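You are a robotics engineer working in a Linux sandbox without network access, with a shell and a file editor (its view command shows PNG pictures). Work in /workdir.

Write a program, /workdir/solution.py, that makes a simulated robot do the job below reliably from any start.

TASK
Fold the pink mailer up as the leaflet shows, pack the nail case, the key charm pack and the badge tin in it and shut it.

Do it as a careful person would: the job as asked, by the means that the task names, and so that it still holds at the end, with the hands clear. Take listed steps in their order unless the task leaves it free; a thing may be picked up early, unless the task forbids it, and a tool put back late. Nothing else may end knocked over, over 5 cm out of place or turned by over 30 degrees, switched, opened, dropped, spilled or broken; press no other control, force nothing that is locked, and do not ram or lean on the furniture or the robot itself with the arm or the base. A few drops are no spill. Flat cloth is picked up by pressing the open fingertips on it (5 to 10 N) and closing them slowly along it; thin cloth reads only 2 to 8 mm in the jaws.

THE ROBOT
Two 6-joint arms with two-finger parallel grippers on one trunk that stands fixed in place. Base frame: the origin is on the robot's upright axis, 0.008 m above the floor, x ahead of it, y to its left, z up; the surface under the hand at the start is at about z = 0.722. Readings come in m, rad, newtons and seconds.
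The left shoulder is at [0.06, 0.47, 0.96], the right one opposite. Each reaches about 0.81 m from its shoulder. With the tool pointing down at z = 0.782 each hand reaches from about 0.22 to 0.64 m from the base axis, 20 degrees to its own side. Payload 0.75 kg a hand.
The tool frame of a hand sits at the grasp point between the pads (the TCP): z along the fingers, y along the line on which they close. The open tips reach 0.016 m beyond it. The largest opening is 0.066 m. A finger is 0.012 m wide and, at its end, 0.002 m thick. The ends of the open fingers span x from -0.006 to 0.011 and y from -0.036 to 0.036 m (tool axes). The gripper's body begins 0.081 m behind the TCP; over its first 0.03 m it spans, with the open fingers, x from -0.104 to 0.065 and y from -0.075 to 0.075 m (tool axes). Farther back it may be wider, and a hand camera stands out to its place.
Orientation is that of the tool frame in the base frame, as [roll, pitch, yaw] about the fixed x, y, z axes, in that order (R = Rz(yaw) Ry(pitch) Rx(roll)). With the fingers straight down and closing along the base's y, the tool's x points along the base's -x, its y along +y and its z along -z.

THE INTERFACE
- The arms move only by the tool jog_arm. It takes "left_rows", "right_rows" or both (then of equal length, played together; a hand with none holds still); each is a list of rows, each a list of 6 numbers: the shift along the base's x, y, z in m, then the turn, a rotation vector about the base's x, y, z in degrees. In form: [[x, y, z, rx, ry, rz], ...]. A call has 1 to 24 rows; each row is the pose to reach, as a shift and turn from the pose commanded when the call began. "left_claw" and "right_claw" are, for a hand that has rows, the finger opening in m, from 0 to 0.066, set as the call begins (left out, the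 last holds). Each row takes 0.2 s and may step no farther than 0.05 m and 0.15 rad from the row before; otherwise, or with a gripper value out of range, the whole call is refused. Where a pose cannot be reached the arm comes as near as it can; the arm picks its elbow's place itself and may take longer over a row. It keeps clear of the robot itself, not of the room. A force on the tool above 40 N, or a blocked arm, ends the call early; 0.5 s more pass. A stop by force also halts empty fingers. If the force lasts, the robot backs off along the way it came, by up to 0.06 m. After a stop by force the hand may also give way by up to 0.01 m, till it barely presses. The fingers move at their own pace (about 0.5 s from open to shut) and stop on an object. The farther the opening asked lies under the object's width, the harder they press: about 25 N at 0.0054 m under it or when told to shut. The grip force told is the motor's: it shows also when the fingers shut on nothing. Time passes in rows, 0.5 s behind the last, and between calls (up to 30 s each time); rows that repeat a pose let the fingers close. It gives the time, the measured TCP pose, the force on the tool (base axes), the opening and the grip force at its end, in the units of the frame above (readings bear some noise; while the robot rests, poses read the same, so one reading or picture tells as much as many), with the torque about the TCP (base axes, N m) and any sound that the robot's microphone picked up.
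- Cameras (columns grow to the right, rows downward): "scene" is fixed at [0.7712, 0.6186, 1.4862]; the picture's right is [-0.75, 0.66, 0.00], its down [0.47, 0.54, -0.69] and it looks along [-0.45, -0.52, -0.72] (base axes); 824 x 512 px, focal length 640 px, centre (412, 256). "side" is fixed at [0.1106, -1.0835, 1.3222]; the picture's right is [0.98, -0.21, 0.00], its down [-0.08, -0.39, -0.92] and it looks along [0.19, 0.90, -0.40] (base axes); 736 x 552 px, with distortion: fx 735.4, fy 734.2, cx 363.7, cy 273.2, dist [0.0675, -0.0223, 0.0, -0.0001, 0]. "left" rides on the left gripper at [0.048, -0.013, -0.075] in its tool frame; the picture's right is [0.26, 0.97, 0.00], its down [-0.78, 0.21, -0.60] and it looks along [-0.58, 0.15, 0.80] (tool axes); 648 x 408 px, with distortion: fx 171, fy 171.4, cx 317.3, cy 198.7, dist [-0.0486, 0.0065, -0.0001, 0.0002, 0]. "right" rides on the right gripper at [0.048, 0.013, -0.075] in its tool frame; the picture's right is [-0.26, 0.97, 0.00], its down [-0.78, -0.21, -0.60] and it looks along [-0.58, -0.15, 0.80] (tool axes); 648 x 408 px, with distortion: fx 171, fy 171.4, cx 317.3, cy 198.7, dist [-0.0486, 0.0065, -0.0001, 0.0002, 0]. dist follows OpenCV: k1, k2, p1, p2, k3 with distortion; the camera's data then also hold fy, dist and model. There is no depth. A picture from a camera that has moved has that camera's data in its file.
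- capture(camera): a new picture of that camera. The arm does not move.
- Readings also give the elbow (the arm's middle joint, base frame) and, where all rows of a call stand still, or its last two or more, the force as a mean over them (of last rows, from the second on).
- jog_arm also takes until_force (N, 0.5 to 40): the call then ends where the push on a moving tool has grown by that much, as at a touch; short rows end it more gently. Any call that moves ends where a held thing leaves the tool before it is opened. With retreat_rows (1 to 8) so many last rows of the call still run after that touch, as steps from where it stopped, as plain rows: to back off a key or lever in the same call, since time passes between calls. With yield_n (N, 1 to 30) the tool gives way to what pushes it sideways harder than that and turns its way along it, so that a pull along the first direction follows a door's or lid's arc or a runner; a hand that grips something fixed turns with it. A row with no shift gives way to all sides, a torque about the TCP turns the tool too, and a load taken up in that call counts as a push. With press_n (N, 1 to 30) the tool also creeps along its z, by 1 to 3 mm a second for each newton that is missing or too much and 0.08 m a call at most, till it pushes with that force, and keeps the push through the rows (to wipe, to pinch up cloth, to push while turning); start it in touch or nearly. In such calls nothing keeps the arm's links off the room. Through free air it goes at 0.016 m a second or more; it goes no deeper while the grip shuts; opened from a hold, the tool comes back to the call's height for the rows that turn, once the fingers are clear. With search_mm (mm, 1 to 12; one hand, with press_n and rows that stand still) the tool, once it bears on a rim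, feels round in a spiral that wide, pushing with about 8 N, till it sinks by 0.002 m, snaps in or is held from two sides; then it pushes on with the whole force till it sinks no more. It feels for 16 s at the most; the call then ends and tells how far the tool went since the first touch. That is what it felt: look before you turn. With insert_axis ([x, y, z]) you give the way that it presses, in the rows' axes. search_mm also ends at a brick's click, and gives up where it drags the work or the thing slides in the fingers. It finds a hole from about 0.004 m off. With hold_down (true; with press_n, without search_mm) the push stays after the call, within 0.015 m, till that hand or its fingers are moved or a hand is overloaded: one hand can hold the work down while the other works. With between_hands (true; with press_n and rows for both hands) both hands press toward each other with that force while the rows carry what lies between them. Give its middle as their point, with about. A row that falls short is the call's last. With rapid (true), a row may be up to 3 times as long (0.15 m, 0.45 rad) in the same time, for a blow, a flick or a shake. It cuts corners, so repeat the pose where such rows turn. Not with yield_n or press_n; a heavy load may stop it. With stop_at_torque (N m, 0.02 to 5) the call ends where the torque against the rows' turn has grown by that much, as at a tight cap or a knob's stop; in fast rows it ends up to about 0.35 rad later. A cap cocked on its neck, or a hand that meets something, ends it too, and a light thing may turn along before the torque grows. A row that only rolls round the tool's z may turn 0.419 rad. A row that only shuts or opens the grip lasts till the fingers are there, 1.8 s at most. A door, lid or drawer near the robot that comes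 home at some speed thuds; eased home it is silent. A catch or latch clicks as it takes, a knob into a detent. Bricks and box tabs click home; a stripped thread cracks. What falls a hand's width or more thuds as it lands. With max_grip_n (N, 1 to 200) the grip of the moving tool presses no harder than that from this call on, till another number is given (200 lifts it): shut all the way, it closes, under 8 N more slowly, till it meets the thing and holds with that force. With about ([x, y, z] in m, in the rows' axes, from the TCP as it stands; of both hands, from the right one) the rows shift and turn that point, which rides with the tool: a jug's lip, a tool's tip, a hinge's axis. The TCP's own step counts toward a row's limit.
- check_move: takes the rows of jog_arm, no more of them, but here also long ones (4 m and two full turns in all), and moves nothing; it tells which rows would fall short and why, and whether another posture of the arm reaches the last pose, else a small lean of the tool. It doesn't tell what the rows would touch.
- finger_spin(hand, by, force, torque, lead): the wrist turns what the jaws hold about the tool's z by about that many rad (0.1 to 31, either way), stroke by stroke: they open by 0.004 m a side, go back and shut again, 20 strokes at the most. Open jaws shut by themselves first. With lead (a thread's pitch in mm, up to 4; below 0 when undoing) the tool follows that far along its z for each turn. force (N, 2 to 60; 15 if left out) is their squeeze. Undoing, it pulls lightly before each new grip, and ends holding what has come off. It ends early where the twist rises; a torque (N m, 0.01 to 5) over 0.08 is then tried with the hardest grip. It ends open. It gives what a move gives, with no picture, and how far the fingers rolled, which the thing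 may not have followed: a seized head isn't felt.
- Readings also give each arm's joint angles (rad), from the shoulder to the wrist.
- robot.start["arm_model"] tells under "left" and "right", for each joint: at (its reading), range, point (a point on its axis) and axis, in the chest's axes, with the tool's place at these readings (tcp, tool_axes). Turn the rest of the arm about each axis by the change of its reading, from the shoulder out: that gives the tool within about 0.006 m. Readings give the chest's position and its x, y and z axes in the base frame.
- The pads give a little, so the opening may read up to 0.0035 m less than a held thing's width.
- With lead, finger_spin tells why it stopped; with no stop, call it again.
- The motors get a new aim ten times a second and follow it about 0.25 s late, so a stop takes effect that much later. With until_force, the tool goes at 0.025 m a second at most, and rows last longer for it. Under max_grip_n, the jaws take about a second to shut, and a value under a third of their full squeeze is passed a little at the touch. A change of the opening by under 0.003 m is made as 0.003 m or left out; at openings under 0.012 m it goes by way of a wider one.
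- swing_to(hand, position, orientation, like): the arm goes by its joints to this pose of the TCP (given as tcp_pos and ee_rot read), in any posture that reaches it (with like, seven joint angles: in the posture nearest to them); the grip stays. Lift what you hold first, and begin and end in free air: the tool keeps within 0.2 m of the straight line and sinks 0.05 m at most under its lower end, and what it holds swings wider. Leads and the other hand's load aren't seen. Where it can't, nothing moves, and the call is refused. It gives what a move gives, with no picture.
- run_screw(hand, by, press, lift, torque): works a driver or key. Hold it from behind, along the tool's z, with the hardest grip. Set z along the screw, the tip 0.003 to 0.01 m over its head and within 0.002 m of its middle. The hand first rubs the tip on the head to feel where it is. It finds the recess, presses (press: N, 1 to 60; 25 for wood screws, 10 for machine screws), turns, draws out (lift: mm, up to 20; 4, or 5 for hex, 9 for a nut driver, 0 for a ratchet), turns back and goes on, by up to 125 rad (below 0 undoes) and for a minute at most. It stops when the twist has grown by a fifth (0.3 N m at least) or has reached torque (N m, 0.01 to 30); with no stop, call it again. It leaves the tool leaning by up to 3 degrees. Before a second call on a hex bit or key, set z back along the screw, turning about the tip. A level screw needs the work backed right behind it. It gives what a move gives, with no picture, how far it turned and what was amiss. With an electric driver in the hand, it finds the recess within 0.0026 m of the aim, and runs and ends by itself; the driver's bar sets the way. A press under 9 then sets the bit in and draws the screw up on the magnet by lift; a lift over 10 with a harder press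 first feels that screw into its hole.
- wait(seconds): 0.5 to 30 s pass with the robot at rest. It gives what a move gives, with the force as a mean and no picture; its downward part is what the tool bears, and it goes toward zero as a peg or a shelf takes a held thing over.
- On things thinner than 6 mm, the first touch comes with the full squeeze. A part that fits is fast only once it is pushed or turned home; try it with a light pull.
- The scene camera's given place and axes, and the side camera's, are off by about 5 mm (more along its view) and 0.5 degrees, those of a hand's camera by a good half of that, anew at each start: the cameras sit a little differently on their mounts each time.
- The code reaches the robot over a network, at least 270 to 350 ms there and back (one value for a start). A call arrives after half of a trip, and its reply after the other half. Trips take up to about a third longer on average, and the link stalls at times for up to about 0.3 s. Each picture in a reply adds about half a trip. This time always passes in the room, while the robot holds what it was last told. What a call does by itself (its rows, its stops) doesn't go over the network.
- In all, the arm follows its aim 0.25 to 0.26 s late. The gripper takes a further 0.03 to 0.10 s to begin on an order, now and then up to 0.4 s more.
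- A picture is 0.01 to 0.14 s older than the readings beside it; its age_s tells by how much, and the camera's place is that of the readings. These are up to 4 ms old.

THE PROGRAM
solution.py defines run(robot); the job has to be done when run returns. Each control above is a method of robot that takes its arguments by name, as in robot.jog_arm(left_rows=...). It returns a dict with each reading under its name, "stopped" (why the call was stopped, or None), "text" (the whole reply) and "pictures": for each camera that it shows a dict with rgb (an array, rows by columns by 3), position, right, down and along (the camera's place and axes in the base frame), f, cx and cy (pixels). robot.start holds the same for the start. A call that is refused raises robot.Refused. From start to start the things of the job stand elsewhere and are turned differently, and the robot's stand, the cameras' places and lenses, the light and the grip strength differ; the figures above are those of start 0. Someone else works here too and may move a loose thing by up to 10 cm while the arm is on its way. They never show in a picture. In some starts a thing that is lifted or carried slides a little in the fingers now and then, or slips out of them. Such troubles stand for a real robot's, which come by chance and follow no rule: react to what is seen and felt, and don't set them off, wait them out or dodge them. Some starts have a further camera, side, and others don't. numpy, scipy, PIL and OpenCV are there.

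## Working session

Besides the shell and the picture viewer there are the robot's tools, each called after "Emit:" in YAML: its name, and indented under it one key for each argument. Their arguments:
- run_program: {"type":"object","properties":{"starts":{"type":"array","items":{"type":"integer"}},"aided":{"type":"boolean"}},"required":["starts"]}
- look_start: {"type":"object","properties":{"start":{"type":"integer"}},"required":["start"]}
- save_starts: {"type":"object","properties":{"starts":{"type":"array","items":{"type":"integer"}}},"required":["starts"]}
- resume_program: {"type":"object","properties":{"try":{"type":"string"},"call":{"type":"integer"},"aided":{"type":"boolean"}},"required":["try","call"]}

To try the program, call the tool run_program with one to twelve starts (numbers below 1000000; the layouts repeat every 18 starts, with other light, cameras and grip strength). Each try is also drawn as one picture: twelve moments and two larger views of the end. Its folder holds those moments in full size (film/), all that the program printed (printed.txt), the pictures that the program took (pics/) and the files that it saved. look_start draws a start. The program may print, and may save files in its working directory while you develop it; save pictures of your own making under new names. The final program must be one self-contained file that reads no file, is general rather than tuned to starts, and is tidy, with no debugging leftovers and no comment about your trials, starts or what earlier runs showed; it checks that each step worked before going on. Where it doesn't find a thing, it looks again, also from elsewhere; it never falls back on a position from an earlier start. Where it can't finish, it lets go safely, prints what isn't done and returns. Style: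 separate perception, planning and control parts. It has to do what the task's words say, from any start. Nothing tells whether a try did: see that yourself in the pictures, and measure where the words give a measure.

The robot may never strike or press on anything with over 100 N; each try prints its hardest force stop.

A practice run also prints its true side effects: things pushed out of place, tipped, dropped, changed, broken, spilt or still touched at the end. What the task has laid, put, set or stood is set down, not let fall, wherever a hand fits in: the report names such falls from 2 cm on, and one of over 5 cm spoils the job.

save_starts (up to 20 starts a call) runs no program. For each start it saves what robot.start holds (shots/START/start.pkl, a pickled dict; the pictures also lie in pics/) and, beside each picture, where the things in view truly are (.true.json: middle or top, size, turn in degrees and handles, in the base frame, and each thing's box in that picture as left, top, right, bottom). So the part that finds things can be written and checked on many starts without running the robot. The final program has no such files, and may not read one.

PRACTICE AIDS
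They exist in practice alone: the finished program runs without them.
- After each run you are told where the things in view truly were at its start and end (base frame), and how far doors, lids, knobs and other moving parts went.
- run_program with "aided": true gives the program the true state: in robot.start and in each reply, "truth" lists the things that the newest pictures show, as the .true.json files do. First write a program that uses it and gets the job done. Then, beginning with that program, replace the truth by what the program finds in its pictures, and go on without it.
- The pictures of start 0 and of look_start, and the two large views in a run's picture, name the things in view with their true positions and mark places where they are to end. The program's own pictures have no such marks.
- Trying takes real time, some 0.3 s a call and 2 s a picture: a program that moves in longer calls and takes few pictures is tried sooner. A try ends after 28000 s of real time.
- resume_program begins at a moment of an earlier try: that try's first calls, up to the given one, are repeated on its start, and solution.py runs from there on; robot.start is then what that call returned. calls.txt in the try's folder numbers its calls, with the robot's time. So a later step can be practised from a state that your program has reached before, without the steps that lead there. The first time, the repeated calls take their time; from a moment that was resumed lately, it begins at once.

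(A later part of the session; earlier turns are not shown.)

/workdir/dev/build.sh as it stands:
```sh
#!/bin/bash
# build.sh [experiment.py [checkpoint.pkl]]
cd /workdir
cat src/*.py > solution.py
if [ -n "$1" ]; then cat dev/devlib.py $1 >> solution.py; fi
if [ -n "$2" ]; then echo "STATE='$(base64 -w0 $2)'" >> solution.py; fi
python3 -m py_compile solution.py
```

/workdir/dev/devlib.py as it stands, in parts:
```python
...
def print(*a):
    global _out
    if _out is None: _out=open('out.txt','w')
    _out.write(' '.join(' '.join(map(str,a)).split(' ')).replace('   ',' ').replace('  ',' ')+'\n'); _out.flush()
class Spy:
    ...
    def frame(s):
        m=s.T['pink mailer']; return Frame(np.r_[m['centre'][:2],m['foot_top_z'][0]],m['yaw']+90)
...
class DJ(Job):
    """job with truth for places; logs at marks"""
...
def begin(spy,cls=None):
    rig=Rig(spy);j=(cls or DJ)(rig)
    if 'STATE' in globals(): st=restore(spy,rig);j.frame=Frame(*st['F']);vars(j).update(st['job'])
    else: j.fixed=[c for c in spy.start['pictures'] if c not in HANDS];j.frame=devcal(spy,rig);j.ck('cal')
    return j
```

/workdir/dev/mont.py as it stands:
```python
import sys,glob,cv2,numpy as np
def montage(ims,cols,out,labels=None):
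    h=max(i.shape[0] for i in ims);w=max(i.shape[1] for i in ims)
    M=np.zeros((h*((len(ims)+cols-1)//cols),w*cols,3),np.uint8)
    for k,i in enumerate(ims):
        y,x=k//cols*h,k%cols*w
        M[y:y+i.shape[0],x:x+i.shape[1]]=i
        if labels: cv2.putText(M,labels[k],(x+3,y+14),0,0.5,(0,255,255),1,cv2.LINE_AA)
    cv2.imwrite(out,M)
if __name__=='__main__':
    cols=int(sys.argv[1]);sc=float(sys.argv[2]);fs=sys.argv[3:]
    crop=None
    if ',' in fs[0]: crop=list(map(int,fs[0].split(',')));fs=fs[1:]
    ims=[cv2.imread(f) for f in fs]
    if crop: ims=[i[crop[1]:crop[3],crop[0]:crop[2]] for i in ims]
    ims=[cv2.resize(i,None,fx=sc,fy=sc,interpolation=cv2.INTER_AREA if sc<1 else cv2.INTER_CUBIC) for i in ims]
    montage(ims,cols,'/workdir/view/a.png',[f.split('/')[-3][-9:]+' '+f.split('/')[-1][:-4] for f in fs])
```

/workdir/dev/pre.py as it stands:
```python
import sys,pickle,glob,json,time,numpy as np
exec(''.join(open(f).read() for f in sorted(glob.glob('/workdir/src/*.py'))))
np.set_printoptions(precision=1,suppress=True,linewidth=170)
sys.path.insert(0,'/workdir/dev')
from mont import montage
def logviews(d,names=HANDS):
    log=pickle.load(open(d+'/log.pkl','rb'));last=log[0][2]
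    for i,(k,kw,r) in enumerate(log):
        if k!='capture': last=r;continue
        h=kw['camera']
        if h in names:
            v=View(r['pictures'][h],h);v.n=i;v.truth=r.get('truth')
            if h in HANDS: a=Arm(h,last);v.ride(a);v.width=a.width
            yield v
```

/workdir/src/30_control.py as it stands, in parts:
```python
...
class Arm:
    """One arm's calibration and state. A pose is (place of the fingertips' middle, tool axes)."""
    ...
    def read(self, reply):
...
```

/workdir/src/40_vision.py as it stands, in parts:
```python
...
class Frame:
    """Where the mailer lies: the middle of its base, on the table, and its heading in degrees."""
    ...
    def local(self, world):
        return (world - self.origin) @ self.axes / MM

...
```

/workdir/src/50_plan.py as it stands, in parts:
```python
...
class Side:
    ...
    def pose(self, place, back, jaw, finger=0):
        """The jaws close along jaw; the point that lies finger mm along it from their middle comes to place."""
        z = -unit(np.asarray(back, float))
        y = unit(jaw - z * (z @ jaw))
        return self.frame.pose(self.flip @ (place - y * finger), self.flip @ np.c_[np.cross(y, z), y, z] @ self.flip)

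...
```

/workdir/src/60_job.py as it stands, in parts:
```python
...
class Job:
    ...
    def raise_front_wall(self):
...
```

```bash
cd /workdir && dev/o 260
```

```text
== runs/016_start11
cal [1.7 2.3 1. 2.2 0.9 1.4 2. 1.8 1.1 2.7 1.8 2.3] [(array([ 2.6, 0.5, -6.3]), 42), (array([-0.5, -2.2, -0.1]), 42)] [ 2.6 0.4 -6.2 0. -1.8 0.1]
CHECKPOINT cal call 29
 :0.0 :0.4 :0.1 :1.1 0 -10:2.8 3 -10:1.4 5 -10:1.7 8 -11:1.4 13 -12:2.6 17 -11:2.7 22 -11:2.1 28 -11:2.7 36 -10:3.2 44 -9:2.8 53 -8:2.8 61 -7:2.7 69 -6:1.8 70 -7:1.9 
60 ear pried t105 (331,-39,-3) lbe=32 | r w66 q0 F[ 2 3 19] e[ 0 -2 0]
Traceback (most recent call last):
 File "solution.py", line 869, in run
 try: main(spy)
  ~~~~^^^^^
 File "solution.py", line 920, in main
 j.raise_back_wall(Frame((.40,0,j.frame.origin[2]),0)); j.locate(); j.ck('back')
 ~~~~~~~~~~~~~~~~~^^^^^^^^^^^^^^^^^^^^^^^^^^^^^^^^^^^^
 File "solution.py", line 763, in raise_back_wall
 self.approach("left", backed_off(grip, 45, -4), 30)
 ~~~~~~~~~~~~~^^^^^^^^^^^^^^^^^^^^^^^^^^^^^^^^^^^^^^
 File "solution.py", line 692, in approach
 self.rig.travel({hand: [(rest, pose[1]), over, near]}, {hand: claw})
 ~~~~~~~~~~~~~~~^^^^^^^^^^^^^^^^^^^^^^^^^^^^^^^^^^^^^^^^^^^^^^^^^^^^^
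 File "solution.py", line 357, in travel
 raise Trouble(f"the {hand} hand cannot reach its work")
<run_path>.Trouble: the left hand cannot reach its work

== runs/016_start8
cal [2.5 1.1 2.5 2.6 2.5 2.1 1.5 2.1 2.3 2.3 2.8 1. ] [(array([0.6, 1.9, 0.8]), 42), (array([ 3.9, 3.5, -6.9]), 42)] [ 1.1 2. 1. 4.1 3.3 -6.8]
CHECKPOINT cal call 29
 :0.0 :0.9 :0.9 :0.6 0 -10:2.9 3 -10:2.2 5 -10:1.9 8 -10:1.8 13 -11:2.1 17 -11:2.3 22 -11:1.7 28 -11:2.4 36 -11:3.8 44 -9:3.1 53 -7:2.6 61 -7:3.3 69 -5:1.0 70 -7:1.8 
61 ear pried t104 (322,9,2) lbe=32 | r w66 q0 F[ 1 -1 20] e[ 1 -2 0]
69 ear gripped t122 (322,9,2) lbe=40 | l w2 q33 F[-4 1 7] e[-2 -2 3] r w66 q0 F[ 1 1 19] e[ 1 -2 0]
71 back 65 t127 (322,9,2) bw=62 lbe=11 | l w2 q33 F[ 3 -5 3] e[-1 -2 1] r w66 q0 F[ 0 2 19] e[ 1 -2 0]
74 slid t132 (397,10,-5) lbe=16 | l w2 q33 F[-13 3 6] e[0 0 0] r w66 q0 F[-13 -9 9] e[-4 2 1]
82 back 110 t149 (397,10,-5 tilt1) bw=109 lbe=-2 | l w2 q32 F[ 7 1 -7] e[3 2 3] r w66 q0 F[ 4 2 19] e[ 2 -1 0]
84 back 162 t154 (395,10,-4) lbe=-34 rbe=-23 | l w4 q33 F[13 0 -4] e[11 6 7] r w66 q0 F[ 5 2 19] e[ 1 -1 -1]
86 back 83 t161 (396,10,-5 tilt1) bw=82 lbe=5 rbe=-9 riw=2 row=-4 | l w2 q33 F[-16 6 8] e[ 0 1 -1] r w66 q0 F[ 5 1 19] e[ 1 -1 -1]
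93 back done t178 (396,10,-5) bw=80 lbe=3 riw=0 row=0 |
CHECKPOINT back call 95
 :1.6 0 -4:2.2 2 -4:2.9 5 -3:2.5 7 -3:0.1 11 -6:0.1 15 -9:0.1 19 -12:0.1 25 -15:0.1 31 -18:0.1 38 -18:0.1 45 -18:0.0 53 -18:0.1 60 -18:0.1 69 -18:0.1 80 -18:0.1 
119 front pried t215 (397,7,-6) | l w29 q0 F[-9 12 2] e[-1 0 0] r w36 q0 F[ 6 8 18] e[0 0 0]
123 front held t220 (397,7,-6) | l w0 q26 F[ 1 -2 3] e[ -4 4 -10] r w36 q0 F[ 7 8 18] e[0 0 0]
CHECKPOINT front call 127
```

```bash
cd /workdir && ls runs/016_start8/*.png | tail -22 | xargs -n1 basename | tr '\n' ' '; d=runs/016_start8; python3 dev/mont.py 3 0.6 $d/c069* $d/c074* $d/c082* $d/c084* $d/c093* $d/c119*
```

```text
c024_right.png c026_right.png c028_right.png c030_side.png c031_scene.png c061_scene.png c062_side.png c063_scene.png c069_scene.png c071_scene.png c074_scene.png c082_scene.png c084_scene.png c086_scene.png c093_scene.png c094_side.png c095_scene.png c119_scene.png c123_scene.png c126_side.png c127_scene.png film.png 
```

View /workdir/view/a.png

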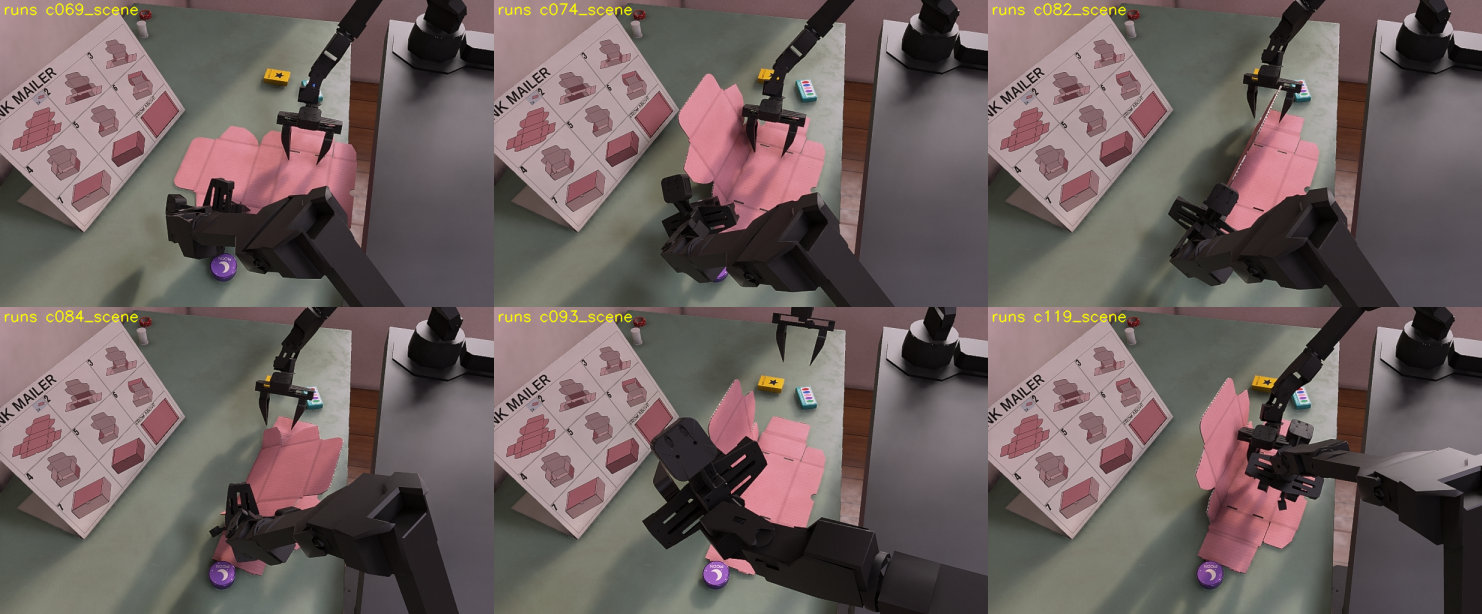

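```bash
cd /workdir && cat > dev/tr.py <<'E'
# tr.py rundir ck hand from to : tip places in the mailer frame
exec(open('/workdir/dev/pre.py').read())
d,ck,h,a,b=sys.argv[1:6];st=pickle.load(open(ck if '/' in ck else f'{d}/ck_{ck}.pkl','rb'));log=pickle.load(open(d+'/log.pkl','rb'));F=Frame(*st['F'])
n0=st['n'] if '/' in ck else 0
arm=Arm(h,log[0][2] if 'left_tcp_pos' in log[0][2] else [l[2] for l in log if 'left_tcp_pos' in l[2]][0]);arm.offset=st['arms'][h]['offset']
for i in range(int(a),int(b)+1):
    k,kw,r=log[i-n0]
    if k=='capture': continue
    arm.read(r);print(i,F.local(arm.pose[0]),arm.force,f'w{arm.width:.1f} q{arm.squeeze:.1f}',r[h+'_torque'])
E
python3 dev/tr.py runs/016_start8 back left 100 109; python3 dev/tr.py runs/016_start8 cal left 36 47
```

```text
100 [-108.4   47.1   14. ] [ 2.8 -3.2  4.8] w39.8 q0.0 [0.2, 0.17, 0.08]
101 [-108.1   45.5    7.7] [-2.3  1.3  3.3] w39.8 q0.0 [0.3, 0.12, -0.04]
102 [-108.2   46.4    6.6] [-0.4 -0.8  8.8] w40.2 q0.8 [-0.13, 0.14, 0.02]
103 [-110.5   45.9    5.2] [-1.7 -2.  10.5] w29.3 q1.6 [0.18, 0.24, -0.01]
104 [-109.4   44.     5.5] [-12.3  11.   10.8] w29.6 q2.2 [0.4, 0.38, -0.04]
105 [-108.7   45.     5.3] [-5.2  0.3 -7.5] w30.0 q2.9 [-0.1, 0.12, 0.02]
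106 [-108.6   44.4    6.8] [  1.8 -11.6  -9.5] w30.0 q2.5 [0.11, 0.21, 0.09]
107 [-105.4   45.2   12.7] [  4.6 -11.5  -8.8] w28.9 q0.1 [-0.24, -0.19, -0.04]
108 [-101.    46.1   15.5] [-2.3  2.7 -8.5] w28.9 q0.1 [-0.23, -0.18, -0.06]
109 [-97.2  45.3  19. ] [-2.7  3.  -9.5] w28.9 q0.1 [-0.26, -0.15, -0.06]
36 [ 16.8 341.8 246.2] [-0.5 -0.7 -8.6] w65.9 q0.1 [0.02, -0.27, 0.02]
37 [ 81.3 137.9  14.4] [ 5.  -3.5  4.8] w40.2 q0.0 [0.22, 0.2, -0.1]
38 [ 80.3 138.4   5.3] [-1.2  2.2  8.7] w40.2 q0.0 [0.29, 0.3, -0.07]
39 [ 80.3 138.5   5.3] [ 4.2 -2.7  9.2] w40.2 q0.5 [0.33, 0.37, -0.01]
40 [ 79.8 139.1   4.3] [ 1.  -0.6  6.8] w28.9 q0.0 [-0.13, -0.1, 0.08]
41 [ 79.6 139.5   3.8] [-0.9  1.3  7.4] w24.2 q0.9 [-0.07, -0.23, 0.09]
42 [ 79.6 140.1   3.4] [-1.2  1.7  6.8] w20.7 q0.9 [-0.15, -0.22, 0.12]
43 [ 79.4 140.7   2.9] [-3.   3.8  6.5] w15.6 q0.6 [-0.19, -0.21, 0.1]
44 [ 80.8 139.8   2.8] [-16.2  17.2  10.7] w16.4 q2.9 [0.06, 0.04, 0.04]
45 [ 80.9 139.7   2.5] [ 8.5 -4.4 -8. ] w16.4 q2.2 [-0.06, -0.22, 0.01]
46 [ 80.7 140.    4.3] [ 4.7 -0.8 -8.5] w16.0 q1.9 [-0.19, -0.23, 0.06]
47 [ 80.8 140.1   5.6] [ 0.5  4.6 -9.5] w16.0 q1.8 [-0.09, -0.09, 0.04]
```

```bash
cd /workdir && python3 -c "
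import pickle
for s in (8,11):
    st=pickle.load(open(f'runs/016_start{s}/ck_cal.pkl','rb'));print(st['F'],st['T']['pink mailer'])"
cat > dev/e11.py <<'E'
class J(DJ):
    def mark(s,l):
        spy=s.rig.robot;a=s.rig['left']
        if l.startswith(s.quiet):
            spy.capture(camera='left');print(spy.n,l,s.frame.local(a.pose[0]),a.force,f'w{a.width:.0f} q{a.squeeze}',spy.T['pink mailer front wall']['now'])
        else: DJ.mark(s,l)
def main(spy):
    j=begin(spy,J); j.frame=Frame(j.frame.origin+[-.004,-.0035,0],j.frame.heading)
    j.cams=('left','right')
    j.mark('start')
    j.raise_front_wall(); j.mark('end'); j.ck('front')
E
dev/build.sh dev/e11.py runs/016_start8/ck_back.pkl
```

```text
(array([0.31668435, 0.0064367 , 0.73653088]), np.float64(1.5144822101473925)) {'name': 'pink mailer', 'centre': [0.322, 0.01, 0.737], 'size': [0.196, 0.118, 0.003], 'yaw': -88.0, 'tilt': 0, 'foot_top_z': [0.736, 0.739]}
(array([ 0.33144173, -0.04093469,  0.72704538]), np.float64(-2.2501179862367136)) {'name': 'pink mailer', 'centre': [0.329, -0.038, 0.727], 'size': [0.196, 0.118, 0.003], 'yaw': -92.0, 'tilt': 0, 'foot_top_z': [0.725, 0.728]}
```

Emit:
resume_program:
  try: "016_start8"
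  call: 95
  aided: true

```text
start 8: the program ran to its end; ended at 239 s after 52 calls; force stops 0; side effects: none; picture: runs/017_start8/film.png
truly, at the start (base frame, m): pink mailer middle [0.322, 0.01, 0.737], turned -88.0 degrees; nail case middle [0.356, -0.318, 0.744], turned 114.0 degrees; pink mailer inside top [0.326, 0.01, 0.739], turned -88.0 degrees; key charm pack middle [0.466, -0.349, 0.745], turned 92.0 degrees; badge tin middle [0.431, 0.263, 0.745], turned 9.0 degrees; pink mailer right inner wall middle [0.33, -0.189, 0.737], turned to 0.0 degrees (shut 90.0, open 0.0); pink mailer right wall top middle [0.328, -0.155, 0.737], turned to 0.0 degrees (shut 90.0, open 0.0); pink mailer right outer wall middle [0.327, -0.12, 0.737], turned to -0.0 degrees (shut 90.0, open 0.0); pink mailer front wall middle [0.232, 0.006, 0.737], turned to -0.0 degrees (shut 90.0, open 0.0); pink mailer right front ear middle [0.238, -0.115, 0.737], turned to -0.0 degrees (shut 90.0, open 0.0); pink mailer left front ear middle [0.228, 0.127, 0.737], turned to -0.0 degrees (shut 90.0, open 0.0); pink mailer left outer wall middle [0.316, 0.14, 0.737], turned to -0.0 degrees (shut 90.0, open 0.0); pink mailer right back ear middle [0.416, -0.108, 0.737], turned to 0.0 degrees (shut 90.0, open 0.0); pink mailer left wall top middle [0.315, 0.175, 0.737], turned to 0.0 degrees (shut 90.0, open 0.0); pink mailer back wall middle [0.412, 0.014, 0.737], turned to -0.0 degrees (shut 90.0, open 0.0); pink mailer left back ear middle [0.406, 0.135, 0.737], turned to 0.0 degrees (shut 90.0, open 0.0)
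truly, at the end (base frame, m): pink mailer middle [0.395, 0.008, 0.737], turned -95.0 degrees; nail case middle [0.356, -0.318, 0.744], turned 114.0 degrees; pink mailer inside top [0.399, 0.008, 0.739], turned -95.0 degrees; key charm pack middle [0.466, -0.349, 0.745], turned 92.0 degrees; badge tin middle [0.433, 0.265, 0.745], turned 13.0 degrees; pink mailer front wall middle [0.305, 0.017, 0.737], turned to 0.1 degrees (shut 90.0, open 0.0); pink mailer left front ear middle [0.317, 0.137, 0.738], turned to 0.8 degrees (shut 90.0, open 0.0); pink mailer left outer wall middle [0.407, 0.138, 0.738], turned to 0.4 degrees (shut 90.0, open 0.0); pink mailer left wall top middle [0.41, 0.173, 0.738], turned to 0.0 degrees (shut 90.0, open 0.0); pink mailer back wall middle [0.459, 0.002, 0.768], turned to 80.0 degrees (shut 90.0, open 0.0); pink mailer left back ear middle [0.468, 0.123, 0.767], turned to 3.5 degrees (shut 90.0, open 0.0); pink mailer left inner wall middle [0.413, 0.207, 0.738], turned to -0.0 degrees (shut 90.0, open 0.0); pink mailer lid middle [0.474, 0.001, 0.856], turned to -0.0 degrees (shut 90.0, open 0.0); pink mailer left lid wing middle [0.485, 0.111, 0.857], turned to 0.0 degrees (shut 90.0, open 0.0); pink mailer right front ear middle [0.295, -0.104, 0.738], turned to 1.3 degrees (shut 90.0, open 0.0); pink mailer right inner wall middle [0.376, -0.19, 0.737], turned to 0.2 degrees (shut 90.0, open 0.0)
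truly, parts that move: pink mailer right inner wall turns from 90 (shut) to 0 (open) degrees: 0 at the start, 0 to 1.6 on the way, 0.2 at the end; pink mailer right wall top turns from 90 (shut) to 0 (open) degrees: 0 at the start, -0.2 to 1.1 on the way, -0.1 at the end; pink mailer right outer wall turns from 90 (shut) to 0 (open) degrees: -0 at the start, -3.6 to 1.4 on the way, 0.1 at the end; pink mailer front wall turns from 90 (shut) to 0 (open) degrees: -0 at the start, -0 to 0.1 on the way, 0.1 at the end; pink mailer right front ear turns from 90 (shut) to 0 (open) degrees: -0 at the start, -0 to 1.3 on the way, 1.3 at the end; pink mailer left front ear turns from 90 (shut) to 0 (open) degrees: -0 at the start, -0 to 0.9 on the way, 0.8 at the end; pink mailer left outer wall turns from 90 (shut) to 0 (open) degrees: -0 at the start, -0 to 0.9 on the way, 0.4 at the end; pink mailer right back ear turns from 90 (shut) to 0 (open) degrees: 0 at the start, -22.9 to 0 on the way, -9.1 at the end
```

```bash
cd /workdir && dev/o 200
```

```text
== runs/017_start8
97 start t179 (395,10,-5) bw=80 lbe=3 rbe=-9 |
106 load [-110.7 48.8 5.4] [-5.5 4.5 13.2] w29 q1.8 0.1
108 pry 0 -4 [-108.2 45.5 5.4] [-11.2 11.7 10.7] w30 q2.5 0.1
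110 pry 2 -3 [-108. 46.7 5.3] [-2.8 -2.5 -7.6] w30 q2.4 0.1
112 pry 5 -3 [-108. 46.2 6.1] [-0.9 -6. -8.2] w30 q2.7 0.1
114 pry 7 -2 [-105.8 45.3 11.8] [ 4.1 -9.6 -9.7] w29 q0.1 0.1
116 pry 11 -5 [-101.5 46.7 16.3] [-2.9 3.6 -8.6] w29 q0.1 0.1
118 pry 15 -8 [-97.4 46.2 18.6] [-2.8 3. -9. ] w29 q0.2 0.1
120 pry 19 -11 [-93.9 45.1 21.9] [-3.3 3.4 -8.3] w29 q0.0 0.1
122 pry 25 -14 [-87.9 45.5 24.7] [-2.7 3.8 -7.9] w29 q0.1 0.1
124 pry 31 -17 [-83.7 45.4 28.9] [-2.3 3.1 -8.3] w29 q0.1 0.1
126 pry 38 -18 [-79.8 45. 33.4] [-2.8 2.6 -8.8] w29 q0.2 0.1
128 pry 45 -18 [-76.2 45.8 38. ] [-3.2 2.5 -7.7] w29 q0.0 0.1
130 pry 53 -18 [-71.8 45.7 40.8] [-3. 3.4 -8.2] w29 q0.1 0.1
132 pry 60 -18 [-67.3 46.3 43.8] [-2.5 2.3 -9. ] w29 q0.0 0.1
134 pry 69 -18 [-62.2 45.8 47.1] [-8.9 12.5 3.2] w29 q0.1 0.1
136 pry 80 -18 [-53.3 45.6 50. ] [-8.9 12.2 3.4] w29 q0.1 0.1
138 front pried t225 (395,8,-5) | l w29 q0 F[-8 12 3] e[-1 0 1] r w36 q0 F[ 6 8 16] e[-1 1 0]
143 front held t231 (395,8,-5) | l w0 q26 F[ 1 -3 3] e[-4 5 -9] r w36 q0 F[ 5 7 16] e[-1 1 0]
147 end t238 (395,8,-5) | l w0 q26 F[ 2 -3 4] e[-4 5 -9]
CHECKPOINT front call 147
```

```bash
cd /workdir && d=runs/017_start8; python3 - <<'E'
import cv2,sys,numpy as np
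sys.path.insert(0,'dev')
from mont import montage
d='runs/017_start8/'
ims=[cv2.imread(d+'c106_left.png')]+[cv2.resize(cv2.imread(d+f'c{n}_left.png')[140:208,262:370],None,fx=6,fy=6,interpolation=cv2.INTER_CUBIC) for n in (106,112,114)]
montage(ims,2,'view/a.png')
E
```

```text
(no output)
```

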